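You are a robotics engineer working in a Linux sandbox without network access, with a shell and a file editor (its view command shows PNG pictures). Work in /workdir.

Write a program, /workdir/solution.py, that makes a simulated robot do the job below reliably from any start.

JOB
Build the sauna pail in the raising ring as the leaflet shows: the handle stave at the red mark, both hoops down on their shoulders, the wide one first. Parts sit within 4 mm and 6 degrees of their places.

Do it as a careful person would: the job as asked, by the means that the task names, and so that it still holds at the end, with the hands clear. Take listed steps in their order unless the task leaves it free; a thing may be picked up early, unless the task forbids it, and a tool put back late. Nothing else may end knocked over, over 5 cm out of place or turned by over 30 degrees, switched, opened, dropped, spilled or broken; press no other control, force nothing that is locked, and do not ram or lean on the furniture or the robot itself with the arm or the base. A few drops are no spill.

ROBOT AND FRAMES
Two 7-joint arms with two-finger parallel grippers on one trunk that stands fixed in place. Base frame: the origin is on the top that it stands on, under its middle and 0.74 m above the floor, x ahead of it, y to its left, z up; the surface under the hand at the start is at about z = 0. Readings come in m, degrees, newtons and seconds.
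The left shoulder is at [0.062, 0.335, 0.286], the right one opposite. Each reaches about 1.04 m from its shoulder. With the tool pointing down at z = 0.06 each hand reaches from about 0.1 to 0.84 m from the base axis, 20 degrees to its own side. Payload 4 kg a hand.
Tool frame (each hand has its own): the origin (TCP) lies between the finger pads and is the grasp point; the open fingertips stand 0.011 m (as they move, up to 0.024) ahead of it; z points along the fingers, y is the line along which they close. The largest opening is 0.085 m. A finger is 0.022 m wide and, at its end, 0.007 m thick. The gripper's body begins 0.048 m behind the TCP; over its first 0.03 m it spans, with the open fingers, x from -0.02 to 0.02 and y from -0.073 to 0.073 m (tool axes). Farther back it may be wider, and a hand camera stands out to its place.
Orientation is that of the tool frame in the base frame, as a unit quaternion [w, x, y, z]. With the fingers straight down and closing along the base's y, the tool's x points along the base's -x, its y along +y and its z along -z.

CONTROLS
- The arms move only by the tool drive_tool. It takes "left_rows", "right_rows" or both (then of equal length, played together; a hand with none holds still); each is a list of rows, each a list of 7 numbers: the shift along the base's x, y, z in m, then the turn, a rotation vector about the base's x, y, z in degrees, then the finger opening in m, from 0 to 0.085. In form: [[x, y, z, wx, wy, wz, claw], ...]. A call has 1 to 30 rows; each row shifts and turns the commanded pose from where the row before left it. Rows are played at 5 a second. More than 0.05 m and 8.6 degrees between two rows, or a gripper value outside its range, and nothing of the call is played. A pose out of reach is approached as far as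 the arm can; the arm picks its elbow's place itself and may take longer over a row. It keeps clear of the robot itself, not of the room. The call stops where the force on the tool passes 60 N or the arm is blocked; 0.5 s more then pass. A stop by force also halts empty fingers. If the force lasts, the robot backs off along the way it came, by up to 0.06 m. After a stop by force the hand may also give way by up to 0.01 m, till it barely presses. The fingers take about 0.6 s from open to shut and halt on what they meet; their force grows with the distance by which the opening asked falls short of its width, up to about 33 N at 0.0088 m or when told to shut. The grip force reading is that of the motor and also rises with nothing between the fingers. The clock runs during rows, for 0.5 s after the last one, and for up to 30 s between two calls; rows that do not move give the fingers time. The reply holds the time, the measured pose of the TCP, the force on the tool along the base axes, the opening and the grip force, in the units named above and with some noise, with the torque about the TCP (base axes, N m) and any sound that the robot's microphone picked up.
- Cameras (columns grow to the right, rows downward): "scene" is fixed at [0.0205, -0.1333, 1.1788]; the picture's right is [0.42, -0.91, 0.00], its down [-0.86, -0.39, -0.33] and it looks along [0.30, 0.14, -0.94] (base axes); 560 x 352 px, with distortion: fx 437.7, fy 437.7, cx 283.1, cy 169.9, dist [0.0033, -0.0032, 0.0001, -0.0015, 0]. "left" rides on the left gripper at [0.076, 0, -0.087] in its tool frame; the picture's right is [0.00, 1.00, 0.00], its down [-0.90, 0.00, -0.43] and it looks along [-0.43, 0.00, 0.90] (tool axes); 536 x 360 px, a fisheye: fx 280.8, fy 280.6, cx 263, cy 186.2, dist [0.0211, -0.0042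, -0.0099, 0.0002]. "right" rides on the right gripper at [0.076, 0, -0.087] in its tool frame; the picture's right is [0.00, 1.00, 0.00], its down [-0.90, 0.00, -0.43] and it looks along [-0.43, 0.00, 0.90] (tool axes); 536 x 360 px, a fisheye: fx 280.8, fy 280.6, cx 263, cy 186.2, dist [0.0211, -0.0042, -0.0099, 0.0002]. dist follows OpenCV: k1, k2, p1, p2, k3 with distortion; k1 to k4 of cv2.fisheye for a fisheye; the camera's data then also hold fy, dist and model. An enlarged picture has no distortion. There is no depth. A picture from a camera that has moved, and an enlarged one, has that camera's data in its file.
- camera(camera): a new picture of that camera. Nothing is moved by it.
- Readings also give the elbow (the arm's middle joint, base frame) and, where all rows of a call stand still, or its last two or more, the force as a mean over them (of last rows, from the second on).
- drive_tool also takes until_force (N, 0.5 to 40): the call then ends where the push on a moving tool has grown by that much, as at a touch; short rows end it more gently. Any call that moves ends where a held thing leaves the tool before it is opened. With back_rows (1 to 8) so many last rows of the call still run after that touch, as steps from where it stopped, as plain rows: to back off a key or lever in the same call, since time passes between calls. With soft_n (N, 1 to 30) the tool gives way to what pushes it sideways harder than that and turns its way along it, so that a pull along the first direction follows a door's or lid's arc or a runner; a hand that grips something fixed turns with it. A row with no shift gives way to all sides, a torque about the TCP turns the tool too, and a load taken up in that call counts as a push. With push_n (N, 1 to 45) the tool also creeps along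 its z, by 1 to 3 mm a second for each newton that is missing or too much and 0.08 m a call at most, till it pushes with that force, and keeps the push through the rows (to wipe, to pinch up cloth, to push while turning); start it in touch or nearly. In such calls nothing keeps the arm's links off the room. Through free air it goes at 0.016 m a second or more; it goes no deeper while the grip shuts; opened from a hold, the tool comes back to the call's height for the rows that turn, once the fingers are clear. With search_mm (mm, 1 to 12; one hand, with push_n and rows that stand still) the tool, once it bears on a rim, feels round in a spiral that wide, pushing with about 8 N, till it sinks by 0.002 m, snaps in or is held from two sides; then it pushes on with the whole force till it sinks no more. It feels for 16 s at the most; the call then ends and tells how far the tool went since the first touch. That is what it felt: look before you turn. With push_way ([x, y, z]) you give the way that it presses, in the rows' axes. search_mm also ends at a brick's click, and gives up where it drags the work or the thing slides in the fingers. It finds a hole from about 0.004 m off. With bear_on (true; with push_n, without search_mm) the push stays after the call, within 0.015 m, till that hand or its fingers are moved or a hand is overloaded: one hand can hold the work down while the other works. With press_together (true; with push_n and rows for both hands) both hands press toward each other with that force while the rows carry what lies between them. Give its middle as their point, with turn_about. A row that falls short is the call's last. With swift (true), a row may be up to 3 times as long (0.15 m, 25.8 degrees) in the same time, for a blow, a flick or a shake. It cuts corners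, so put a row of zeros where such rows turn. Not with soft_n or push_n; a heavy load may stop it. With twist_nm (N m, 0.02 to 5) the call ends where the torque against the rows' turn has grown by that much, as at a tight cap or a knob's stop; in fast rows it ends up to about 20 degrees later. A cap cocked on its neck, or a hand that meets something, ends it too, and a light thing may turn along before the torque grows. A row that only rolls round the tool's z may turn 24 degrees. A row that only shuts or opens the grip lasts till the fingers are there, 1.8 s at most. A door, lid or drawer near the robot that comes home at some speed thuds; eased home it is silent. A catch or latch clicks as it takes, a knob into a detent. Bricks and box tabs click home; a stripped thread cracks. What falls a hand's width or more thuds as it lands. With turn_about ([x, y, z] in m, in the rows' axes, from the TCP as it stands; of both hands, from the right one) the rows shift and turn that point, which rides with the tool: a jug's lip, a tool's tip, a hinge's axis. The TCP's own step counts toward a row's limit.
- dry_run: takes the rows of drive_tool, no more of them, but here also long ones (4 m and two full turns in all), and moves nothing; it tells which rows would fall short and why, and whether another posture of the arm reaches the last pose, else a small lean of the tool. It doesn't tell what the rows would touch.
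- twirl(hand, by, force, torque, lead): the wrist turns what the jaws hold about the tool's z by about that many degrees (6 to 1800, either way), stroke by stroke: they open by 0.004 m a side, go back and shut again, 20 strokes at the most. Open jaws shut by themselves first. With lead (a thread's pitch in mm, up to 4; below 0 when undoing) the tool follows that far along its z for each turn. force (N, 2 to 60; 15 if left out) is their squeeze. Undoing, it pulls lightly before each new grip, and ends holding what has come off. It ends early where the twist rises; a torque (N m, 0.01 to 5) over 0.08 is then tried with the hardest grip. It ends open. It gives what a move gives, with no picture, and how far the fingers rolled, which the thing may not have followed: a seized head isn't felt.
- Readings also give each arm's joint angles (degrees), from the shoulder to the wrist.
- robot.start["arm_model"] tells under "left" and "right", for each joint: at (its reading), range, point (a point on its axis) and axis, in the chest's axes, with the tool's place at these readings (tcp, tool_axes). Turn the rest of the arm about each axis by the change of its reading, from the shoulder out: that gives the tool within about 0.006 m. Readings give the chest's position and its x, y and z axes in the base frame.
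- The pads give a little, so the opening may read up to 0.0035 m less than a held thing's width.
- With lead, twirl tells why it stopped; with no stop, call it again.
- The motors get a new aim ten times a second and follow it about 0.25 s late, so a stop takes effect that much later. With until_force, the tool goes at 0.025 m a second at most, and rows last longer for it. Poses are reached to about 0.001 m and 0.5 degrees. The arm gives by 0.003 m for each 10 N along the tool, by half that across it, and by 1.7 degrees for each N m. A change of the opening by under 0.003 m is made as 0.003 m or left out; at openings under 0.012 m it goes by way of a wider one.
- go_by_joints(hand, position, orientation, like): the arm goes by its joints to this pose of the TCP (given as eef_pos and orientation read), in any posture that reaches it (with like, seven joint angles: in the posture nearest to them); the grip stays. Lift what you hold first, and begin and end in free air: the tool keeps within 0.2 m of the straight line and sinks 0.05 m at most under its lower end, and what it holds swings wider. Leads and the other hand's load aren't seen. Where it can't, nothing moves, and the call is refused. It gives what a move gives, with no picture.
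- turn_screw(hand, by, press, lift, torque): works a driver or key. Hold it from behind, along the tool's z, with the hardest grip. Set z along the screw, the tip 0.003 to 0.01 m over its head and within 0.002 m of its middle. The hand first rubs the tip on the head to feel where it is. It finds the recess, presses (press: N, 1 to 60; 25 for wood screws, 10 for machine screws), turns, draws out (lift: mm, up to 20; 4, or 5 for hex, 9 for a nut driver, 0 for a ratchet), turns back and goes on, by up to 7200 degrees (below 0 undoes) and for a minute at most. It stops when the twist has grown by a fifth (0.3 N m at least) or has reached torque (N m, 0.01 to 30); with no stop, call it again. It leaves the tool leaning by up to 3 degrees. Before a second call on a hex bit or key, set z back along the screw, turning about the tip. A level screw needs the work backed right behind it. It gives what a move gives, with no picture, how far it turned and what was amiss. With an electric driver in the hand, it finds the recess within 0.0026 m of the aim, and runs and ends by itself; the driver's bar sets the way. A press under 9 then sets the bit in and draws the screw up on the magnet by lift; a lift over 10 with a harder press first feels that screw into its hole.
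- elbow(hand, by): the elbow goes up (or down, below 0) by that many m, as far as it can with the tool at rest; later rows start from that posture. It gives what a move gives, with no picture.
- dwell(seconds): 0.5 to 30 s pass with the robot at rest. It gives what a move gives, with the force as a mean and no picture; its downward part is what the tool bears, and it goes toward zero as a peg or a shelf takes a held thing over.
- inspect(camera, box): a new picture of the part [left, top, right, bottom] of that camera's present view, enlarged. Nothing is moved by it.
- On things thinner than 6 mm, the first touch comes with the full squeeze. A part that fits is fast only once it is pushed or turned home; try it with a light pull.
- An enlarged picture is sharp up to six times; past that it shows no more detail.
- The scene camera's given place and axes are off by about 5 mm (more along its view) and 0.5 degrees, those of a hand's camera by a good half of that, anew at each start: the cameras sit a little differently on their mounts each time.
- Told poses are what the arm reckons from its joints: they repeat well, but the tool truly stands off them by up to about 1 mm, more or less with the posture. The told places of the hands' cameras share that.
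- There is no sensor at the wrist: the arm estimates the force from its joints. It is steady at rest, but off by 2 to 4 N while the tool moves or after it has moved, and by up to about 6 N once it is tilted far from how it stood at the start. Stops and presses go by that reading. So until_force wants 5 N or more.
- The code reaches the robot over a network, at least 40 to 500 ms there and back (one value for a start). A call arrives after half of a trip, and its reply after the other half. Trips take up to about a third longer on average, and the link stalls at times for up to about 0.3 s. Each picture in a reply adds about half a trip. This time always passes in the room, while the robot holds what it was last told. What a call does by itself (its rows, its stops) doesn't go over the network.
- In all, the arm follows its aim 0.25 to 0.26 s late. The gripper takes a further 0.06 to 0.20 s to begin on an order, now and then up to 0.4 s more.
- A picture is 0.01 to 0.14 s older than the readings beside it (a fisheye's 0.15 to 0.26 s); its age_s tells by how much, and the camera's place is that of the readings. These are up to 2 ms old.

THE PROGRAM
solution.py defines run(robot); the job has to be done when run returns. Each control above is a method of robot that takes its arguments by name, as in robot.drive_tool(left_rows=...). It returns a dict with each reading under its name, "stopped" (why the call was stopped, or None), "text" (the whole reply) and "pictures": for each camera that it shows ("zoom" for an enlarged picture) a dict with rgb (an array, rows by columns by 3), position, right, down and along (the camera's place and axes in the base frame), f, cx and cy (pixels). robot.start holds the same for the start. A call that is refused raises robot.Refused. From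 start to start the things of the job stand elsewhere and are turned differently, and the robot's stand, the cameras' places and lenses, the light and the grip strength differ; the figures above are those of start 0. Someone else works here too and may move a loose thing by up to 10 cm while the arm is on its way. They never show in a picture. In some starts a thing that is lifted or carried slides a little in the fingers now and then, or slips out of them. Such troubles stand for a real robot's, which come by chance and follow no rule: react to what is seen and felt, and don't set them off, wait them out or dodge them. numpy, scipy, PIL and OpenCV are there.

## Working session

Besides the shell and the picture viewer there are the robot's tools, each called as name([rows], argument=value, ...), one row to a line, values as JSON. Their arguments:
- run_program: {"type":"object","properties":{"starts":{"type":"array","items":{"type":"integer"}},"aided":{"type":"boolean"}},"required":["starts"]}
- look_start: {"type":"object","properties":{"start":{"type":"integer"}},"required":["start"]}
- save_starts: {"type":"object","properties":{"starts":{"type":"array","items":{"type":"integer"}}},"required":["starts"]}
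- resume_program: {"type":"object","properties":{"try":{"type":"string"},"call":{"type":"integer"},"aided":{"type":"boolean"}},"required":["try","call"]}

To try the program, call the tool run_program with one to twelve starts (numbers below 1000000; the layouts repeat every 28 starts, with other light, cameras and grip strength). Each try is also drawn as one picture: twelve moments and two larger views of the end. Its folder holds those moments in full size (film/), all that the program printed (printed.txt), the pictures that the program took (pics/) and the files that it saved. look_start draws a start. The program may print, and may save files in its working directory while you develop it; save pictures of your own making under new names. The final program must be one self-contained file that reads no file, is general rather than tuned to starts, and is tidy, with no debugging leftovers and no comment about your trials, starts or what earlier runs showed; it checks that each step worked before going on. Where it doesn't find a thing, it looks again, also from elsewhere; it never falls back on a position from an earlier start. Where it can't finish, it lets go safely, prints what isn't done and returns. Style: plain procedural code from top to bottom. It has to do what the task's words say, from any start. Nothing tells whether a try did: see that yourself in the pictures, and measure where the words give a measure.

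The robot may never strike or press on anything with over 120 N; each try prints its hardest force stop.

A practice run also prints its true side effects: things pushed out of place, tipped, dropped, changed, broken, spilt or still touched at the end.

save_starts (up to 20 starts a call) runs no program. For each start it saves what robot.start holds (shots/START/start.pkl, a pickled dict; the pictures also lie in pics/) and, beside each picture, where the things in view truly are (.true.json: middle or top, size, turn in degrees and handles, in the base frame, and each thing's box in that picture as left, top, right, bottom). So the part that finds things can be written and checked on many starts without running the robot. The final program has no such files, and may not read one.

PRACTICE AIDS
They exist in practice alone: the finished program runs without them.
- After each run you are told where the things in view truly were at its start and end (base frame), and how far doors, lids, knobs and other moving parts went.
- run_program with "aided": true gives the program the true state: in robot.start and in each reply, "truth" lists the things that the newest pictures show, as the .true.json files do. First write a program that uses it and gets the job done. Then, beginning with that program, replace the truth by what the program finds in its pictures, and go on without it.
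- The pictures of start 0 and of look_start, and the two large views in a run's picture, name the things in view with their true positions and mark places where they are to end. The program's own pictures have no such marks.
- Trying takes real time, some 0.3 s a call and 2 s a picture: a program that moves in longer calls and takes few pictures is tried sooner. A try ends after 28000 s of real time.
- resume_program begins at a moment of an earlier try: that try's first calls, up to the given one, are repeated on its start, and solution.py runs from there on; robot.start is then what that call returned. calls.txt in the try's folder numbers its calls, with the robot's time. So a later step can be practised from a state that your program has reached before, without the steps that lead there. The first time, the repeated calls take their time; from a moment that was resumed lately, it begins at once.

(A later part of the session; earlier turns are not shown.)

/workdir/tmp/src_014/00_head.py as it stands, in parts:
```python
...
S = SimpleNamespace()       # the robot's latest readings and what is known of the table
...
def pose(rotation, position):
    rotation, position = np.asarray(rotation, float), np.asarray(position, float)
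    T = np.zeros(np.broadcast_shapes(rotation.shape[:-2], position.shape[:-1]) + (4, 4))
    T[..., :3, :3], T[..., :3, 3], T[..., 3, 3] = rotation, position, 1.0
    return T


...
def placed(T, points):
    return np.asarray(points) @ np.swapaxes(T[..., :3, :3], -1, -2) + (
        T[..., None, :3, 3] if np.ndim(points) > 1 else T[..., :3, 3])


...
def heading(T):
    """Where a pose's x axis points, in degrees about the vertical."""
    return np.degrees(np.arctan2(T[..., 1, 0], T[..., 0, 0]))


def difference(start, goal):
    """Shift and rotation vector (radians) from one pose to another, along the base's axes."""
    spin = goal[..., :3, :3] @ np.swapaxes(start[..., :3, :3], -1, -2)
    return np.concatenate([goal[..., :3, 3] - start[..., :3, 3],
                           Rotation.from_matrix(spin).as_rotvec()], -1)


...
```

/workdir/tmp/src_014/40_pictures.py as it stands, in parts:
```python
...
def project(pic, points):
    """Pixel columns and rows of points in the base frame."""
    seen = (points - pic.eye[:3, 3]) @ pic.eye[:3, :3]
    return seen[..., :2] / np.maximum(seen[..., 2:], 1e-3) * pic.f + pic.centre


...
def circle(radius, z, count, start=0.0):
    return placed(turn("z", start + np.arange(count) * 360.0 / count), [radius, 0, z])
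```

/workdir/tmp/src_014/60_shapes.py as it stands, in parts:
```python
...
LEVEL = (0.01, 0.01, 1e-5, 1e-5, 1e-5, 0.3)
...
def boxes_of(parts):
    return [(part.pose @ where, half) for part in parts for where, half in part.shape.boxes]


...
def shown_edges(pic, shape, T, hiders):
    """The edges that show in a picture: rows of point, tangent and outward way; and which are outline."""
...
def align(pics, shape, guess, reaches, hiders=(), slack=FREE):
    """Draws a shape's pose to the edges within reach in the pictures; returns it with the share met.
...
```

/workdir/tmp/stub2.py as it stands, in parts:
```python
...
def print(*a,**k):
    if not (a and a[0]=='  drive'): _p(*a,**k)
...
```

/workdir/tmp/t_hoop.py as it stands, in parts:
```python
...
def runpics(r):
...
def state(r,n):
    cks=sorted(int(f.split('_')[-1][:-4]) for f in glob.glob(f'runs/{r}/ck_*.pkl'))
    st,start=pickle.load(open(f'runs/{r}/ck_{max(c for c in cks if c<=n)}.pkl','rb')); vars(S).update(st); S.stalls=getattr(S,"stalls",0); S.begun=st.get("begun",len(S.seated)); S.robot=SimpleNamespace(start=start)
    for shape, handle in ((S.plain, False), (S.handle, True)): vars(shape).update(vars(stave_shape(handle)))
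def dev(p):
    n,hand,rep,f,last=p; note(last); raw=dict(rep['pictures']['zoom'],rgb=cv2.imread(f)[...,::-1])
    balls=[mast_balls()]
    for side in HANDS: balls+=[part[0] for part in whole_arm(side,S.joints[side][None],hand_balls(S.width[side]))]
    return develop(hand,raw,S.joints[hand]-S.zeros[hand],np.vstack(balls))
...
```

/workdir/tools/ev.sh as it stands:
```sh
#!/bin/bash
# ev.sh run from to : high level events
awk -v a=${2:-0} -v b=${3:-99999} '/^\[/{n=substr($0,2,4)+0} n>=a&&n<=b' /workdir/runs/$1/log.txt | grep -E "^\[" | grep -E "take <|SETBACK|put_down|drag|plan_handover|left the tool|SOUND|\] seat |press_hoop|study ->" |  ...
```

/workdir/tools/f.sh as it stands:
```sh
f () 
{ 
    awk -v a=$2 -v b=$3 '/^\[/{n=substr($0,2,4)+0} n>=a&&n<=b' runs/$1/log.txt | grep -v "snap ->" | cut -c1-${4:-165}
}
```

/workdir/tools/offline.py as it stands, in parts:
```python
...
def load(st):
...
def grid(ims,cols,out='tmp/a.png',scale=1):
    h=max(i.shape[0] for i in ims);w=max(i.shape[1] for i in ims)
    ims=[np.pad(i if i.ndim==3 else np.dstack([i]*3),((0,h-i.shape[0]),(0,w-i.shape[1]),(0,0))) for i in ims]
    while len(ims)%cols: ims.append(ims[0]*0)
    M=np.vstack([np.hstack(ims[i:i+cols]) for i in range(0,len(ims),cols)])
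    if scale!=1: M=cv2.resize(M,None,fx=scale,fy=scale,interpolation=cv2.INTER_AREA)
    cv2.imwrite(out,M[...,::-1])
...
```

```bash
cd /workdir; cat src/80_hoops* src/90_run*; tools/ev.sh 014_start97 0 99999 170 | head -120
```

```text
# ---------------------------------------------------------------- putting the hoops on

def wall_holds(hoop):
    """Holds that pinch a hoop's wall from its upper side, and their costs."""
    radius, _, half_height = hoop.shape.corners.max(0)
    angle, roll, flip = combinations(np.arange(0, 360, 15), [0, 20, -20, 45, -45], [90, -90])
    bare = 0.007 + 0.007 * np.sin(np.radians(np.abs(roll)))
    holds = (turn("z", angle) @ shift(radius - 0.0013, 0, bare - half_height) @ turn("x", 180 + roll)
             @ turn("z", flip) @ shift(z=-finger_reach(0.002)))
    down = (hoop.pose @ holds)[:, 2, 2]
    return holds[down < -0.3], (2.5 * (1 + down) + np.abs(roll) / 10)[down < -0.3]


def take_hoop(hoop):
    """Measures a hoop from close by and lifts it by its wall; returns the hand that holds it."""
    hand = HANDS[int(hoop.pose[1, 3] < 0)]
    park(OTHER[hand])
    hiders = not_staves() + boxes_of(S.loose)
    pics = close_views(hand, placed(hoop.pose, hoop.shape.balls[:, :3]), hoop.pose[:3, 2], hiders)
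    hoop.pose, share = fit(pics, hoop.shape, [hoop.pose], hiders)
    log("hoop share", share)
    if share < 0.3:
        raise Setback("a hoop is not where it was seen")
    holds, costs = wall_holds(hoop)
    for hand in (hand, OTHER[hand]):
        plan = plan_take(hoop, hand, holds, np.full(len(holds), PINCH_OPENING), costs, 0.002)
        if plan:
            take(hoop, plan, pics)
            check_grip(hand, watch(hand, hoop.grip[None]), hoop.grip[None])
            return hand
    raise Setback("a hoop cannot be taken as it lies")


def way_over(hoop, angles):
    """Tool poses (n, 6, 4, 4) that put the hoop on, with the hand at these angles from the red mark.

    The hoop passes well outside of the handle, comes down tilted, hooks its far side behind the
    staves, and then sinks its near side till the fingers stand just over the staves' tops."""
    radius, _, half_height = hoop.shape.corners.max(0)
    tips = placed(inverse(hoop.grip), [(x, 0, finger_reach(0.002)) for x in (-0.011, 0.011)])
    bare = tips[:, 2].min() + half_height
    if bare < 0.002:
        raise Setback("the fingers cover too much of the hoop to put it on")
    pinched_at = np.degrees(np.arctan2(tips[:, 1].mean(), tips[:, 0].mean()))
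    hold = shift(-radius, 0, half_height) @ turn("z", -pinched_at) @ inverse(hoop.grip)
    near_side = shift(radius + np.array([-0.002, -0.002, -0.002, -0.003, 0.0012, 0.0012]), 0,
                      PAIL_TOP + np.array([0.15, 0.045, 0.025, 0.005, 0.002, 0.0005 - bare]))
    berth = shift([0.013, 0.013, 0, 0, 0, 0])
    return S.ring @ berth @ turn("z", angles)[:, None] @ near_side @ turn("y", [-6, -6, -6, -6, -6, -3]) @ hold


def bring_over(hand):
    """Brings the held hoop over the pail, measures there how it is held, and returns its way down."""
    hoop, angles = S.held[hand], np.arange(0.0, 360.0, 15.0)
    handle = boxes_of([stave for stave in S.seated if stave.slot == 0])
    for _ in range(3):
        tools = way_over(hoop, angles)
        gaps = tool_gaps(tools[:, -1], np.full(len(tools), PINCH_OPENING), handle + S.leaflet)
        park(OTHER[hand])
        best = choose(hand, tools, 100 * np.maximum(0, 0.04 - gaps), hand_balls(PINCH_OPENING), clutter(),
                      standing_arm(OTHER[hand]), 0.1)
        if best is None:
            break
        travel(hand, best[1][0])
        check_grip(hand, watch(hand, hoop.grip[None]), hoop.grip[None])
        tools = way_over(hoop, angles[best[:1],])[0]
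        if apart(S.tool[hand], tools[0])[1] < 10:
            return tools
    raise Setback("the hoop cannot go on as it is held")


def slip_over(hand):
    """Lowers the held hoop over the handle and the staves' tops, and lets it slide down them."""
    for _ in range(3):
        tools = bring_over(hand)
        for goal in tools:
            if drive(hand, goal, 0.005, until_force=7):
                break
        if S.width[hand] < EMPTY or S.tool[hand][2, 3] < tools[-1, 2, 3] + 0.003:
            let_go(hand, 0.016)
            rise(hand)
            return
        feel_to(hand, shift(z=tools[0, 2, 3] - S.tool[hand][2, 3]) @ S.tool[hand])
    raise Setback("the hoop does not go over the staves")


def rim(hoop, poses, side):
    """Points along the hoop's lower (-1) or upper (1) rim."""
    radius, _, half_height = hoop.shape.corners.max(0)
    return placed(poses, circle(radius, side * half_height, 36))


def find_on_pail(hoop, shoulder):
    """How the hoop hangs on the pail, where it shows as a copper-red band on the pale staves; or None."""
    radius, _, half_height = hoop.shape.corners.max(0)
    lift, tilt, side = combinations(np.arange(-0.0015, 0.09, 0.0015), [0, 1, 2, 4, 7, 10, 13, 16, 20], np.arange(0, 360, 20))
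    poses = S.ring @ turn("z", side) @ shift(z=shoulder + half_height + lift) @ turn("y", tilt)
    heights = rim(hoop, poses, -1)[..., 2]
    poses = poses[(heights.min(1) > shoulder - 0.002) & (heights.max(1) < PAIL_TOP + 0.006)]
    scores = 0.0
    for pic in pail_views(55):
        red = np.log((pic.rgb[..., 0] + 0.02) / (pic.rgb[..., 1] + 0.02))
        red = np.clip((red - np.median(red)) / 0.3, 0, 1)
        points = placed(poses, circle(radius, 0, 36))
        front = (unit(points - poses[:, None, :3, 3]) * unit(pic.eye[:3, 3] - points)).sum(-1) > 0.25
        shown = front & in_view(pic, points)
        for z, weight in ((-half_height - 0.002, -1), (0.002 - half_height, 1), (half_height - 0.001, 1), (half_height + 0.004, -1)):
            colours = sample(red, project(pic, placed(poses, circle(radius, z, 36))))
            scores = scores + weight * (colours * shown).sum(1) / (4 * shown.sum(1) + 4)
    log("band score", "%.2f" % scores.max())
    return poses[scores.argmax()] if scores.max() > 0.4 else None


def press_hoop(hoop):
    """Presses the highest side of a hoop that has stuck on the staves down with shut fingers."""
    top = rim(hoop, hoop.pose, 1)
    point, tilt = (k.astype(int) for k in combinations(np.argsort(-top[:, 2])[:7], [12, 20, 30]))
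    outward = np.degrees(np.arctan2(*(top[point] - S.ring[:3, 3]).T[1::-1]))
    touch = (shift(*top[point].T) @ turn("z", outward) @ turn("y", tilt) @ turn("x", 180)
             @ shift(0.0095, 0, -finger_reach(0)))
    sequences = shift(z=[0.15, 0.01]) @ touch[:, None]
    gaps = box_gap(moved_balls(sequences[:, 1], hand_balls(0)[hand_balls(0)[:, 3] > 0.01]), clutter(hoop))
    costs = tilt / 20 + 300 * (top[:, 2].max() - top[point, 2]) + 1000 * np.maximum(0, 0.004 - gaps)
    plans = [(choose(hand, sequences, costs, hand_balls(0), clutter(), parked_arm(OTHER[hand]), 0.1), hand) for hand in HANDS]
    best, hand = min(plans, key=lambda plan: plan[0][2] if plan[0] else np.inf)
    if best is None:
        raise Setback("no hand gets to the hoop to press it down")
    park(OTHER[hand])
    travel(hand, best[1][0])
    set_fingers(hand, 0.0)
    feel_to(hand, sequences[best[0], 1])
    down = unit([np.cos(np.radians(outward[best[0]])), np.sin(np.radians(outward[best[0]])), -20])
    drive(hand, shift(*0.03 * down) @ S.tool[hand], 0.003, until_force=12)
    feel_to(hand, sequences[best[0], 0], 25)


def add_hoop():
    """Puts the next hoop on, and helps it down if it hangs on the staves' tops or sticks below them."""
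    hoop, shoulder = S.hoops[S.hoops_on], GROOVE_FLOOR + SHOULDERS[S.hoops_on]
    hanging = find_on_pail(hoop, shoulder) if S.stalls or hoop.pose is None else None
    if hanging is None:
        if hoop.pose is None:
            raise Setback("the next hoop is neither on the table nor on the pail")
        if S.hoops_on == 0:
            check_pail()
        if next_slot() is not None:
            raise Setback("a stave does not stand in its place")
        slip_over(take_hoop(hoop))
        hanging = find_on_pail(hoop, shoulder)
    for _ in range(4):
        if hanging is None:
            raise Setback("the hoop has not stayed on the pail")
        hoop.pose, highest = hanging, rim(hoop, hanging, -1)[:, 2].max()
        if highest < shoulder + 0.003:
            S.hoops_on += 1
            return
        if highest > PAIL_TOP - 0.004:
            slip_over(take_hoop(hoop))
        else:
            press_hoop(hoop)
        hanging = find_on_pail(hoop, shoulder)
    raise Setback("a hoop does not go down onto its shoulder")


# ---------------------------------------------------------------- the job

def begin(robot):
    S.robot, S.random = robot, np.random.default_rng(0)
    S.arms = {hand: arm_model(hand) for hand in HANDS}
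    S.zeros = {hand: np.zeros(7) for hand in HANDS}
    S.mount_error = {hand: np.eye(4) for hand in HANDS}
    S.claw, S.held = dict.fromkeys(HANDS, OPEN), dict.fromkeys(HANDS)
    S.tool, S.joints, S.width, S.mount, S.parked, S.racks = {}, {}, {}, {}, {}, {}
    note(robot.start)
    for hand in HANDS:
        tool = pose(np.transpose(robot.start["arm_model"][hand]["tool_axes"]), robot.start[hand + "_eef_pos"])
        S.mount[hand] = inverse(tool) @ camera_pose(robot.start["pictures"][hand])
    S.plain, S.handle = stave_shape(False), stave_shape(True)
    S.hoops = [SimpleNamespace(shape=hoop_shape(*size), pose=None) for size in ((0.0772, 0.022), (0.0721, 0.014))]
    S.loose, S.seated, S.leaflet, S.ring_pics = [], [], [], []
    S.begun = S.hoops_on = S.surveys = S.stalls = 0
    S.stock_taken = False


def free_hands():
    """Gets both hands up and empty, laying down what they hold."""
    for hand in HANDS:
        if S.held[hand] is not None:
            set_fingers(hand, 0.0)
        if S.width[hand] < EMPTY:
            S.held[hand] = None
        if S.held[hand] is None and S.width[hand] < 0.02:
            set_fingers(hand, PINCH_OPENING)
        rise(hand)
    for hand in HANDS:
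        if S.held[hand] is not None:
            put_down(hand)


def take_stock():
    """Frees the hands and finds out how everything stands."""
    free_hands()
    if not S.ring_pics:
        find_ring()
    S.loose = check_pail() if next_slot() is not None else []
    survey()
    S.stock_taken = True


def work():
    """Does the next thing: a hoop that has fallen against the staves is cleared off before they are mended."""
    fallen = [hoop for hoop in S.hoops if hoop.pose is not None and apart(hoop.pose, S.ring)[0] < 0.18]
    if next_slot() is None:
        add_hoop()
    elif fallen:
        put_down(take_hoop(fallen[0]))
        S.stock_taken = False
    else:
        add_stave()


def build():
    """Works on until the pail is built, or until too many rounds in a row have brought it no further."""
    for _ in range(100):
        if S.hoops_on == 2 or S.stalls == PATIENCE:
            break
        done = len(S.seated) + S.hoops_on
        try:
            if not S.stock_taken:
                take_stock()
            work()
        except (Setback, S.robot.Refused) as setback:
            print("Setback:", setback)
            S.stock_taken = False
        S.stalls = 0 if len(S.seated) + S.hoops_on > done else S.stalls + 1


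def withdraw():
    """Lets go of whatever is still held, low over the table, and takes the arms out of the way."""
    for step in (free_hands, lambda: park("left"), lambda: park("right")):
        try:
            step()
        except (Setback, S.robot.Refused) as setback:
            print("Setback:", setback)
    for hand in HANDS:
        if S.held[hand] is not None:
            drive(hand, shift(z=-S.tool[hand][2, 3]) @ S.tool[hand], 0.005, until_force=7)
            set_fingers(hand, OPEN)
            S.held[hand] = None
            rise(hand)


def run(robot):
    begin(robot)
    build()
    withdraw()
    missing = [f"{STAVES - len(S.seated)} of the staves"] * (len(S.seated) < STAVES)
    missing += ["the wide hoop", "the narrow hoop"][S.hoops_on:]
    print("Not in place: " + ", ".join(missing) if missing else "The pail is built.")
[ 41 168.6] study -> <handle [0.202 0.561 0.03 ] z0.01> 0.68 truth handle stave [1. 1. 2.] tilt 86 (mine 90) (7.2s)
[ 41 168.6] take <handle [0.202 0.561 0.03 ] z0.01> <plan left open 0.050 cost -0.6 > 
[ 48 199.8] plan_handover -> True (0.4s)
[ 61 225.7] seat right
[ 80 275.8] study -> <stave [ 0.235 -0.098 0.065] z1.00> 0.75 truth pail stave [-0. 1. 1.] tilt 0 (mine 3) (3.3s)
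[ 80 275.8] take <stave [ 0.235 -0.098 0.065] z1.00> <plan right open 0.026 cost 2.7 direct> 
[ 87 293.9] seat right
[ 105 343.6] study -> <stave [0.235 0.5 0.065] z1.00> 0.71 truth pail stave [0. 0. 1.] tilt 0 (mine 3) (5.2s)
[ 105 343.6] take <stave [0.235 0.5 0.065] z1.00> <plan left open 0.026 cost 1.9 direct> 
[ 112 366.1] seat left
[ 132 411.8] study -> <stave [0.234 0.453 0.065] z1.00> 0.76 truth pail stave [1. 1. 1.] tilt 0 (mine 2) (4.8s)
[ 132 411.8] take <stave [0.234 0.453 0.065] z1.00> <plan left open 0.026 cost 2.1 direct> 
[ 139 433.6] seat left
[ 160 478.6] study -> <stave [0.309 0.016 0.007] z-0.02> 0.82 truth pail stave [-1. -0. -0.] tilt 95 (mine 91) (3.1s)
[ 160 478.6] take <stave [0.309 0.016 0.007] z-0.02> <plan left open 0.060 cost 1.1 > 
[ 167 502.2] plan_handover -> True (0.5s)
[ 178 529.5] seat right
[ 224 605.0] study -> <stave [0.027 0.483 0.007] z-0.02> 0.82 truth pail stave [ 1. -0. -0.] tilt 95 (mine 91) (2.6s)
[ 224 605.0] take <stave [0.027 0.483 0.007] z-0.02> <plan left open 0.061 cost 1.9 > 
[ 231 631.5] plan_handover -> True (0.5s)
[ 243 661.1] seat right
[ 269 747.5] study -> <stave [ 0.359 -0.207 0.007] z-0.02> 0.70 truth pail stave [-0. -0. -1.] tilt 87 (mine 91) (3.4s)
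[ 275 773.2] study -> <stave [ 0.169 -0.163 0.007] z-0.02> 0.68 truth pail stave [-1. 0. -0.] tilt 95 (mine 91) (2.9s)
[ 275 773.2] take <stave [ 0.169 -0.163 0.007] z-0.02> <plan left open 0.045 cost 3.5 > 
[ 280 788.4] !!SETBACK in take the left hand met something on its way: stopped in row 6 (left hand): the force on the tool changed by as much as was asked; the commanded 
[ 329 903.0] study -> <stave [ 0.359 -0.207 0.007] z-0.02> 0.83 truth pail stave [-0. -0. -1.] tilt 87 (mine 91) (2.7s)
[ 329 903.0] take <stave [ 0.359 -0.207 0.007] z-0.02> <plan right open 0.053 cost 0.8 > 
[ 336 934.8] plan_handover -> True (0.4s)
[ 347 956.6] seat left
[ 369 1015.4] study -> <stave [ 0.17 -0.163 0.007] z-0.02> 0.64 truth pail stave [-2. 0. -0.] tilt 95 (mine 91) (2.6s)
[ 369 1015.4] take <stave [ 0.17 -0.163 0.007] z-0.02> <plan left open 0.045 cost 3.6 > 
[ 374 1030.5] !!SETBACK in take the left hand met something on its way: stopped in row 6 (left hand): the force on the tool changed by as much as was asked; the commanded
[ 424 1170.0] study -> <stave [ 0.097 -0.057 0.007] z-0.02> 0.69 truth pail stave [-2. -0. -0.] tilt 95 (mine 91) (3.9s)
[ 424 1170.0] take <stave [ 0.097 -0.057 0.007] z-0.02> <plan left open 0.059 cost 4.7 > 
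[ 431 1194.3] plan_handover -> False (2.5s)
[ 431 1194.3] put_down left
[ 489 1343.7] study -> <stave [0.36 0.072 0.007] z-0.01> 0.71 truth pail stave [-1. -1. -0.] tilt 95 (mine 91) (4.5s)
[ 495 1365.5] !!SETBACK in study a stave is not where it was seen
[ 554 1506.6] study -> <stave [0.36 0.072 0.007] z-0.01> 0.72 truth pail stave [-1. -1. -0.] tilt 95 (mine 91) (4.0s)
[ 554 1506.6] take <stave [0.36 0.072 0.007] z-0.01> <plan left open 0.060 cost 0.6 > 
[ 561 1532.4] plan_handover -> True (0.5s)
[ 573 1555.0] seat right
[ 594 1606.8] study -> <stave [ 0.169 -0.163 0.007] z-0.02> 0.80 truth pail stave [-1. 0. -0.] tilt 95 (mine 91) (2.8s)
[ 594 1606.8] take <stave [ 0.169 -0.163 0.007] z-0.02> <plan left open 0.045 cost 3.7 > 
[ 599 1621.8] !!SETBACK in take the left hand met something on its way: stopped in row 6 (left hand): the force on the tool changed by as much as was asked; the commanded
[ 653 1740.3] study -> <stave [ 0.169 -0.163 0.007] z-0.02> 0.70 truth pail stave [-1. 0. -0.] tilt 95 (mine 91) (2.9s)
[ 653 1740.3] take <stave [ 0.169 -0.163 0.007] z-0.02> <plan left open 0.045 cost 3.5 > 
[ 658 1755.0] !!SETBACK in take the left hand met something on its way: stopped in row 6 (left hand): the force on the tool changed by as much as was asked; the commanded
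[ 714 1891.3] study -> <stave [ 0.169 -0.163 0.007] z-0.02> 0.69 truth pail stave [-1. 0. -0.] tilt 95 (mine 91) (2.1s)
[ 714 1891.3] take <stave [ 0.169 -0.163 0.007] z-0.02> <plan left open 0.045 cost 3.4 > 
[ 719 1905.3] !!SETBACK in take the left hand met something on its way: stopped in row 6 (left hand): the force on the tool changed by as much as was asked; the commanded
[ 772 2033.0] study -> <stave [ 0.169 -0.163 0.007] z-0.02> 0.71 truth pail stave [-1. 0. -0.] tilt 95 (mine 91) (2.5s)
[ 772 2033.0] take <stave [ 0.169 -0.163 0.007] z-0.02> <plan left open 0.045 cost 3.4 > 
[ 777 2053.2] !!SETBACK in take the left hand met something on its way: stopped in row 7 (left hand): the force on the tool changed by as much as was asked; the commanded
[ 829 2174.3] study -> <stave [ 0.168 -0.163 0.008] z-0.03> 0.71 truth pail stave [-0. 0. -1.] tilt 95 (mine 92) (2.6s)
[ 829 2174.3] take <stave [ 0.168 -0.163 0.008] z-0.03> <plan left open 0.045 cost 2.9 > 
[ 834 2188.7] !!SETBACK in take the left hand met something on its way: stopped in row 6 (left hand): the force on the tool changed by as much as was asked; the commanded
[ 886 2326.2] study -> <stave [ 0.169 -0.163 0.007] z-0.03> 0.71 truth pail stave [-1. 0. -0.] tilt 95 (mine 91) (2.4s)
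[ 886 2326.2] take <stave [ 0.169 -0.163 0.007] z-0.03> <plan left open 0.045 cost 3.2 > 
[ 891 2346.1] !!SETBACK in take the left hand met something on its way: stopped in row 6 (left hand): the force on the tool changed by as much as was asked; the commanded
[ 944 2472.1] study -> <stave [ 0.169 -0.163 0.007] z-0.02> 0.73 truth pail stave [-1. 0. -0.] tilt 95 (mine 91) (3.0s)
[ 944 2472.1] take <stave [ 0.169 -0.163 0.007] z-0.02> <plan left open 0.045 cost 2.8 > 
[ 949 2486.9] !!SETBACK in take the left hand met something on its way: stopped in row 6 (left hand): the force on the tool changed by as much as was asked; the commanded
[1003 2610.6] study -> <stave [ 0.169 -0.163 0.007] z-0.02> 0.68 truth pail stave [-1. 0. -0.] tilt 95 (mine 91) (2.6s)
[1003 2610.6] take <stave [ 0.169 -0.163 0.007] z-0.02> <plan left open 0.045 cost 2.4 > 
[1008 2630.7] !!SETBACK in take the left hand met something on its way: stopped in row 6 (left hand): the force on the tool changed by as much as was asked; the commanded
[1060 2751.4] study -> <stave [ 0.169 -0.163 0.007] z-0.02> 0.68 truth pail stave [-1. 0. -0.] tilt 95 (mine 91) (2.4s)
[1060 2751.4] take <stave [ 0.169 -0.163 0.007] z-0.02> <plan left open 0.045 cost 1.5 > 
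[1065 2765.5] !!SETBACK in take the left hand met something on its way: stopped in row 6 (left hand): the force on the tool changed by as much as was asked; the commanded
[1114 2884.4] study -> <stave [ 0.169 -0.163 0.007] z-0.02> 0.71 truth pail stave [-1. 0. -0.] tilt 95 (mine 91) (2.4s)
[1114 2884.4] take <stave [ 0.169 -0.163 0.007] z-0.02> <plan left open 0.045 cost 1.8 > 
[1119 2898.6] !!SETBACK in take the left hand met something on its way: stopped in row 6 (left hand): the force on the tool changed by as much as was asked; the commanded
[1171 3024.3] study -> <stave [ 0.169 -0.163 0.007] z-0.02> 0.73 truth pail stave [-1. 0. -0.] tilt 95 (mine 91) (2.7s)
[1171 3024.3] take <stave [ 0.169 -0.163 0.007] z-0.02> <plan left open 0.045 cost 1.5 > 
[1176 3038.8] !!SETBACK in take the left hand met something on its way: stopped in row 6 (left hand): the force on the tool changed by as much as was asked; the commanded
[1228 3168.1] study -> <stave [0.141 0.439 0.007] z-0.02> 0.73 truth pail stave [ 0. 1. -0.] tilt 95 (mine 91) (2.7s)
[1228 3168.1] take <stave [0.141 0.439 0.007] z-0.02> <plan left open 0.060 cost 1.3 > 
[1235 3193.2] plan_handover -> True (0.5s)
[1247 3217.9] seat right
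[1266 3262.1] study -> <stave [ 0.169 -0.163 0.007] z-0.02> 0.79 truth pail stave [-1. -0. -0.] tilt 95 (mine 91) (2.4s)
[1266 3262.1] take <stave [ 0.169 -0.163 0.007] z-0.02> <plan left open 0.045 cost 3.7 > 
[1271 3276.6] !!SETBACK in take the left hand met something on its way: stopped in row 6 (left hand): the force on the tool changed by as much as was asked; the commanded
[1320 3406.2] study -> <stave [ 0.169 -0.163 0.007] z-0.02> 0.75 truth pail stave [-1. 0. -0.] tilt 95 (mine 91) (2.4s)
[1320 3406.2] take <stave [ 0.169 -0.163 0.007] z-0.02> <plan left open 0.045 cost 3.7 > 
[1325 3420.3] !!SETBACK in take the left hand met something on its way: stopped in row 7 (left hand): the force on the tool changed by as much as was asked; the commanded
[1380 3558.3] study -> <stave [ 0.169 -0.163 0.007] z-0.02> 0.69 truth pail stave [-1. 0. -0.] tilt 95 (mine 91) (2.3s)
[1380 3558.3] take <stave [ 0.169 -0.163 0.007] z-0.02> <plan left open 0.045 cost 3.4 > 
[1385 3572.4] !!SETBACK in take the left hand met something on its way: stopped in row 6 (left hand): the force on the tool changed by as much as was asked; the commanded
[1446 3719.3] study -> <stave [ 0.169 -0.163 0.007] z-0.02> 0.74 truth pail stave [-1. 0. -0.] tilt 95 (mine 91) (2.3s)
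[1446 3719.3] take <stave [ 0.169 -0.163 0.007] z-0.02> <plan left open 0.045 cost 3.5 > 
[1451 3739.0] !!SETBACK in take the left hand met something on its way: stopped in row 6 (left hand): the force on the tool changed by as much as was asked; the commanded
[1514 3864.8] study -> <stave [ 0.169 -0.163 0.007] z-0.02> 0.71 truth pail stave [-1. 0. -0.] tilt 95 (mine 91) (2.0s)
[1514 3864.8] take <stave [ 0.169 -0.163 0.007] z-0.02> <plan left open 0.045 cost 3.4 > 
[1519 3878.5] !!SETBACK in take the left hand met something on its way: stopped in row 6 (left hand): the force on the tool changed by as much as was asked; the commanded
[1572 4001.7] study -> <stave [0.208 0.317 0.007] z-0.02> 0.68 truth pail stave [-0. -0. -1.] tilt 87 (mine 91) (3.5s)
[1572 4001.7] drag ns
[1607 4131.2] study -> <stave [0.328 0.333 0.007] z-0.01> 0.82 truth pail stave [-0. -0. -1.] tilt 87 (mine 91) (3.1s)
[1607 4131.2] take <stave [0.328 0.333 0.007] z-0.01> <plan left open 0.051 cost -0.6 > 
[1614 4160.2] plan_handover -> True (0.4s)
[1625 4185.2] seat right
[1646 4234.6] study -> <stave [ 0.169 -0.163 0.007] z-0.02> 0.79 truth pail stave [-1. 0. -0.] tilt 95 (mine 91) (2.4s)
[1646 4234.6] take <stave [ 0.169 -0.163 0.007] z-0.02> <plan left open 0.045 cost 3.7 > 
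[1653 4257.2] plan_handover -> True (0.3s)
[1664 4281.8] seat right
[1713 4358.8] take <part [0.374 0.537 0.01 ] z1.00> <plan left open 0.026 cost -1.3 > 
[1754 4460.8] take <part [ 0.379 -0.11 0.007] z1.00> <plan right open 0.026 cost 0.2 > 
```

```bash
cd /workdir; . tools/f.sh; f 014_start97 269 283 330; cat tmp/c.py; cat tmp/mv.py; ls runs/014_start97 | head -20
```

```text
[ 269  747.5] study -> <stave [ 0.359 -0.207  0.007] z-0.02> 0.70 truth pail stave [-0. -0. -1.] tilt 87 (mine 91) (3.4s)
[ 269  747.5] CHECKPOINT seated 6 hoops 0
[ 269  747.5] next_stave -> [<stave [ 0.168 -0.164  0.008] z-0.03>,<plan left open 0.045 cost 5.4 >] (3.4s)
[ 269  747.5] study left <stave [ 0.168 -0.164  0.008] z-0.03>
[ 275  773.2] study -> <stave [ 0.169 -0.163  0.007] z-0.02> 0.68 truth pail stave [-1.  0. -0.] tilt 95 (mine 91) (2.9s)
[ 275  773.2] take <stave [ 0.169 -0.163  0.007] z-0.02> <plan left open 0.045 cost 3.5 > [pic,pic]
[ 277  779.6]   drive l [0. 0. 0.] [0. 0. 0.] claw 0.045  F [0.5, -1.1, 0.9] w 0.0445 
[ 279  780.8]   drive l [  -0.4   -0.5 -116.7] [-0.  -0.  -0.1] claw 0.045 {'until_force': 15} F [0.3, -1.4, 2.6] w 0.0448 
[ 280  786.6]   drive l [ -2.1  -0.8 -34.3] [-0.  -0.  -0.1] claw 0.045 {'until_force': 15} F [1.1, -2.3, 3.2] w 0.0448 stopped in row 6 (left hand): the force on the tool changed by as much as was asked; the commanded pose now lies on the row's line, as far along as the tool got
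[ 280  788.4]   !!SETBACK in take the left hand met something on its way: stopped in row 6 (left hand): the force on the tool changed by as much as was asked; the commanded pose now lies on the row's line, as far along as the tool got
[ 280  788.4] free_hands
[ 281  788.4]   drive l [  0.    0.  119.8] [0. 0. 0.] claw 0.045 {'until_force': 25} F [0.3, -0.9, -0.6] w 0.0448 
[ 281  793.8] check_pail
[ 283  797.3]   REFUSED go_by_joints it found no way there; nothing moved
import pickle,sys,numpy as np
from scipy.spatial.transform import Rotation
np.set_printoptions(precision=3,suppress=True,linewidth=200)
C=pickle.load(open(f'runs/{sys.argv[1]}/calls.pkl','rb')); a,b=int(sys.argv[2]),int(sys.argv[3])
for n in range(a,b+1):
    name,kw,rep=C[n]
    if isinstance(rep,str): print(n,name,'REFUSED'); continue
    h=kw.get('hand') or kw.get('camera') or ('left' if 'left_rows' in kw else 'right')
    if h+'_eef_pos' not in rep: print(n,name,h); continue
    w,x,y,z=rep[h+'_orientation']; R=Rotation.from_quat([x,y,z,w]).as_matrix()
    print(n,name[:8],h,rep['clock'],rep[h+'_eef_pos'],'z',R[:,2],'y',R[:,1],'w',rep[h+'_grip_width'],rep[h+'_contact_force'],kw.get('position') and np.array(kw['position']),rep['stopped'] and rep['stopped'][:50],[(t['name'],np.array(t['centre']),t.get('tilt')) for t in rep.get('truth') or [] if len(sys.argv)>4 and sys.argv[4] in t['name']])
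exec(open('tmp/t_hoop.py').read())
ims=[]
for spec in sys.argv[2:]:
    r,a,b=spec.split(':')
    for p in runpics(r):
        if int(a)<=p[0]<=int(b):
            im=cv2.imread(p[3])[...,::-1].copy(); im=cv2.resize(im,(320,320*im.shape[0]//im.shape[1])); cv2.putText(im,'%s %d %s'%(r[-2:],p[0],p[1][0]),(5,20),0,0.6,(0,255,255),2); ims.append(im)
grid(ims,int(sys.argv[1]))
calls.pkl
calls.txt
ck_1053.pkl
ck_1107.pkl
ck_1165.pkl
ck_1223.pkl
ck_126.pkl
ck_1260.pkl
ck_1314.pkl
ck_1374.pkl
ck_1440.pkl
ck_1507.pkl
ck_153.pkl
ck_1566.pkl
ck_1602.pkl
ck_1640.pkl
ck_1677.pkl
ck_1750.pkl
ck_218.pkl
ck_262.pkl
```

```bash
cd /workdir; python3 tmp/c.py 014_start97 276 281; python3 tmp/c.py 014_start97 1648 1653;  python3 tmp/mv.py 3 014_start97:272:279 014_start97:1648:1651; cat tmp/t_hoop.py | head -60
```

```text
276 go_by_jo left 779.6 [0.1691, -0.1625, 0.1747] z [-0.043 -0.026 -0.999] y [-0.995 -0.09   0.045] w 0.0627 [-0.4, -0.3, 1.4] [ 0.169 -0.162  0.175] None []
277 drive_to left 780.8 [0.1695, -0.1621, 0.1751] z [-0.048 -0.023 -0.999] y [-0.995 -0.09   0.05 ] w 0.0445 [0.5, -1.1, 0.9] None None []
278 inspect left
279 drive_to left 786.6 [0.1694, -0.1627, 0.0577] z [-0.048 -0.023 -0.999] y [-0.995 -0.09   0.05 ] w 0.0448 [0.3, -1.4, 2.6] None None []
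280 drive_to left 788.4 [0.1687, -0.1632, 0.0433] z [-0.046 -0.023 -0.999] y [-0.995 -0.09   0.048] w 0.0448 [1.1, -2.3, 3.2] None stopped in row 6 (left hand): the force on the too []
281 drive_to left 793.8 [0.1686, -0.1626, 0.1637] z [-0.046 -0.023 -0.999] y [-0.995 -0.09   0.048] w 0.0448 [0.3, -0.9, -0.6] None None []
1648 drive_to left 4241.5 [0.1692, -0.1619, 0.1746] z [-0.054 -0.029 -0.998] y [-0.995 -0.085  0.056] w 0.0448 [0.9, -0.9, 2.5] None None []
1649 inspect left
1650 drive_to left 4247.3 [0.1696, -0.1622, 0.0592] z [-0.054 -0.029 -0.998] y [-0.995 -0.085  0.056] w 0.0448 [0.3, -0.9, 3.0] None None []
1651 drive_to left 4249.5 [0.1655, -0.1632, 0.0242] z [-0.054 -0.029 -0.998] y [-0.995 -0.084  0.056] w 0.0448 [-2.7, -1.1, 5.5] None None []
1652 drive_to left 4250.9 [0.1667, -0.1623, 0.0241] z [-0.051 -0.029 -0.998] y [-0.995 -0.087  0.053] w 0.0403 [0.4, -2.4, 2.2] None None []
1653 drive_to left 4257.2 [0.1666, -0.1627, 0.1665] z [-0.052 -0.031 -0.998] y [-0.995 -0.085  0.055] w 0.0403 [-0.6, -1.7, 0.7] None None []
exec(open('tools/offline.py').read())
def runpics(r):
    C=pickle.load(open(f'runs/{r}/calls.pkl','rb')); files=sorted(glob.glob(f'runs/{r}/pics/*_zoom.png'),key=lambda f:int(f.split('/')[-1].split('_')[0]))
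    old=int(r[:3])<10; n=0; out=[]; k=0; last=C[0][2]
    for name,kw,rep in C[1:]:
        if isinstance(rep,str): n+=not old; continue
        n+=1
        if name=='inspect': out.append((n,kw['camera'],rep,files[k],last)); k+=1
        else: last=rep
    return out
def state(r,n):
    cks=sorted(int(f.split('_')[-1][:-4]) for f in glob.glob(f'runs/{r}/ck_*.pkl'))
    st,start=pickle.load(open(f'runs/{r}/ck_{max(c for c in cks if c<=n)}.pkl','rb')); vars(S).update(st); S.stalls=getattr(S,"stalls",0); S.begun=st.get("begun",len(S.seated)); S.robot=SimpleNamespace(start=start)
    for shape, handle in ((S.plain, False), (S.handle, True)): vars(shape).update(vars(stave_shape(handle)))
def dev(p):
    n,hand,rep,f,last=p; note(last); raw=dict(rep['pictures']['zoom'],rgb=cv2.imread(f)[...,::-1])
    balls=[mast_balls()]
    for side in HANDS: balls+=[part[0] for part in whole_arm(side,S.joints[side][None],hand_balls(S.width[side]))]
    return develop(hand,raw,S.joints[hand]-S.zeros[hand],np.vstack(balls))
if __name__=='__main__' and sys.argv[0].endswith('t_hoop.py'):
  log=print
  for r in ('009_start0','009_start9'):
    P=runpics(r); state(r,P[-1][0]); pics=[dev(p) for p in P[-2:]]
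    for use in (pics[:1],):
      pail_views=lambda t:use*2
      for k in (0,1):
        t0=time.time()
        try: T=find_on_pail(S.hoops[k],GROOVE_FLOOR+SHOULDERS[k]); print(r,k,T[2,3],np.degrees(np.arccos(T[2,2])),rim(S.hoops[k],T,-1)[:,2].max(),time.time()-t0)
        except Setback as e: print(e)
    P=[p for p in P if p[0]>0]; pics=[dev(p) for p in P[-9:-7]]
```

View /workdir/tmp/a.png

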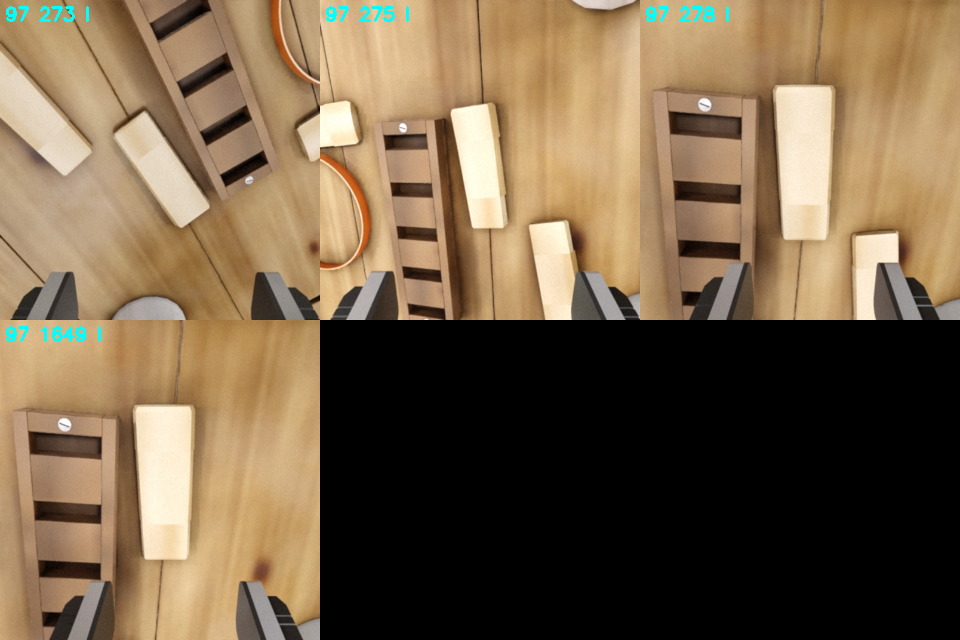

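```bash
cd /workdir; cat > tmp/t_rack.py <<'E'
exec(open('tmp/t_hoop.py').read().split("if __name__")[0])
np.set_printoptions(precision=4,suppress=True,linewidth=200)
import pickle
for r in sorted(os.listdir('runs')):
    if not r.startswith('014') and not r.startswith('011'): continue
    cks=sorted(int(f.split('_')[-1][:-4]) for f in glob.glob(f'runs/{r}/ck_*.pkl'))
    st,start=pickle.load(open(f'runs/{r}/ck_{cks[min(3,len(cks)-1)]}.pkl','rb'))
    C=pickle.load(open(f'runs/{r}/calls.pkl','rb'))
    T={}
    for name,kw,rep in C:
        if isinstance(rep,dict):
            for t in rep.get('truth') or []:
                if 'rack' in t['name']: T[tuple(np.round(t['centre'][:2],2))]=t
    for h,rk in st['racks'].items():
        if not T: print(r,'no truth'); break
        t=min(T.values(),key=lambda t:np.linalg.norm(np.array(t['centre'][:2])-rk.pose[:2,3]))
        d=(np.r_[t['centre'][:2],0]-rk.pose[:3,3])@rk.pose[:3,:3]
        print(r,h,rk.pose[:2,3],'%.1f'%heading(rk.pose),'err mm',np.round(d[:2]*1000,1),t.get('size'),t.get('turn'),t.get('yaw'))
print(t)
E
OMP_NUM_THREADS=1 python3 tmp/t_rack.py
```

```text
011_start29 no truth
011_start30 no truth
011_start31 no truth
011_start33 no truth
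011_start35 no truth
011_start36 no truth
011_start37 no truth
011_start39 no truth
011_start41 no truth
011_start56 no truth
011_start60 no truth
011_start66 no truth
014_start85 no truth
014_start86 no truth
014_start87 no truth
014_start88 no truth
014_start89 no truth
014_start90 no truth
014_start91 no truth
014_start92 no truth
014_start93 no truth
014_start94 no truth
014_start96 no truth
014_start97 no truth
{'name': 'leaflet', 'centre': [0.549, 0.19, 0.133], 'size': [0.42, 0.193, 0.265], 'yaw': -90.0, 'tilt': 0, 'foot_top_z': [0.0, 0.265]}
```

```bash
cd /workdir; cat tools/offline.py | head -50; cat > tmp/t_rack2.py <<'E'
exec(open('tmp/t_hoop.py').read().split("if __name__")[0])
np.set_printoptions(precision=4,suppress=True,linewidth=200)
r=sys.argv[1]; ns=[int(a) for a in sys.argv[2:]]
state(r,ns[0]); P={p[0]:p for p in runpics(r)}
ims=[]; pics=[]
for n in ns:
    pic=dev(P[n]); pics.append(pic); im=cv2.imread(P[n][3])[...,::-1].copy()
    for part in list(S.racks.values())+S.loose:
        e,_=shown_edges(pic,part.shape,part.pose,[])
        if len(e):
            for x,y in project(pic,placed(part.pose,e[:,0])): cv2.circle(im,(int(x),int(y)),1,(0,255,255),-1)
    ims.append(cv2.resize(im,(500,500*im.shape[0]//im.shape[1])))
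for h,rk in S.racks.items():
    T,s=align(pics,rk.shape,rk.pose,(0.004,0.003,0.002,0.0015),boxes_of(S.loose),LEVEL); print(h,rk.pose[:2,3],heading(rk.pose),difference(rk.pose,T),s)
grid(ims,3)
E
OMP_NUM_THREADS=1 python3 tmp/t_rack2.py 014_start97 273 275 278
```

```text
import pickle,glob,sys,os
os.chdir('/workdir')
for f in sorted(glob.glob('src/*.py')): exec(compile(open(f).read(),f,'exec'))
np.set_printoptions(precision=4,suppress=True,linewidth=170)
def load(st):
    D=pickle.load(open(f'data/{st}.pkl','rb'))
    S.robot=SimpleNamespace(start=D['start']); S.mount_error={h:np.eye(4) for h in HANDS}; S.random=np.random.default_rng(0)
    S.zeros={h:np.zeros(7) for h in HANDS}; S.tool={};S.joints={};S.width={};S.force={}
    S.arms={h:arm_model(h) for h in HANDS}; note(D['start'])
    c=f'data/{st}.cal'; dv=lambda l:develop(l['hand'],l['raw'],l['joints'][l['hand']],l['balls'])
    if os.path.exists(c): S.ring,S.mount_error,S.zeros=pickle.load(open(c,'rb'))
    else:
        pics=[dv(l) for l in D['log'] if l['tag'] in('ring','survey')]; t0=time.time()
        S.ring=spot_ring(pics[0]); print('cal',st,round(calibrate(pics)*1000,2),S.ring[:2,3],heading(S.ring).round(2),round(time.time()-t0,1)); pickle.dump((S.ring,S.mount_error,S.zeros),open(c,'wb'))
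    P={}
    for l in D['log']: P.setdefault(l['tag'],[]).append(dv(l))
    return P,D['truth']
def show(pic,mask=True):
    im=np.clip(pic.rgb*170,0,255).astype(np.uint8)
    if mask: im[pic.robot<9]=(im[pic.robot<9]*[0.6,0.6,1]+[0,0,0]).astype(np.uint8)
    return np.ascontiguousarray(im)
def grid(ims,cols,out='tmp/a.png',scale=1):
    h=max(i.shape[0] for i in ims);w=max(i.shape[1] for i in ims)
    ims=[np.pad(i if i.ndim==3 else np.dstack([i]*3),((0,h-i.shape[0]),(0,w-i.shape[1]),(0,0))) for i in ims]
    while len(ims)%cols: ims.append(ims[0]*0)
    M=np.vstack([np.hstack(ims[i:i+cols]) for i in range(0,len(ims),cols)])
    if scale!=1: M=cv2.resize(M,None,fx=scale,fy=scale,interpolation=cv2.INTER_AREA)
    cv2.imwrite(out,M[...,::-1])
STARTS=[0,1,2,4,5,7,9,10,12,13]
def overlay(pic,items,scale=1,hiders=()):
    im=show(pic,False)
    if scale!=1: im=cv2.resize(im,None,fx=scale,fy=scale,interpolation=cv2.INTER_CUBIC)
    for shape,T in items:
        e,o=shown_edges(pic,shape,T,hiders)
        for uv,oo in zip((project(pic,placed(T,e[:,0]))+0.5)*scale-0.5,o):
            cv2.circle(im,tuple(np.round(uv).astype(int)),1 if scale>1 else 0,(0,0,255) if oo else (255,0,0),-1)
    return im
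def crop(im,pic,point,half,scale=1):
    c=(project(pic,np.asarray(point))*scale).astype(int); im=np.pad(im,((half,half),(half,half),(0,0)))
    c=np.clip(c,0,im.shape[0]-2*half)
    return im[c[1]:c[1]+2*half,c[0]:c[0]+2*half]
def log(*a): pass
left [0.2377 0.4798] -0.9630876435896828 [0. 0. 0. 0. 0. 0.] 0.0
right [ 0.2375 -0.1007] 1.8428865724491452 [-0.0017  0.0005 -0.      0.     -0.     -0.0303] 0.5251566398886812
```

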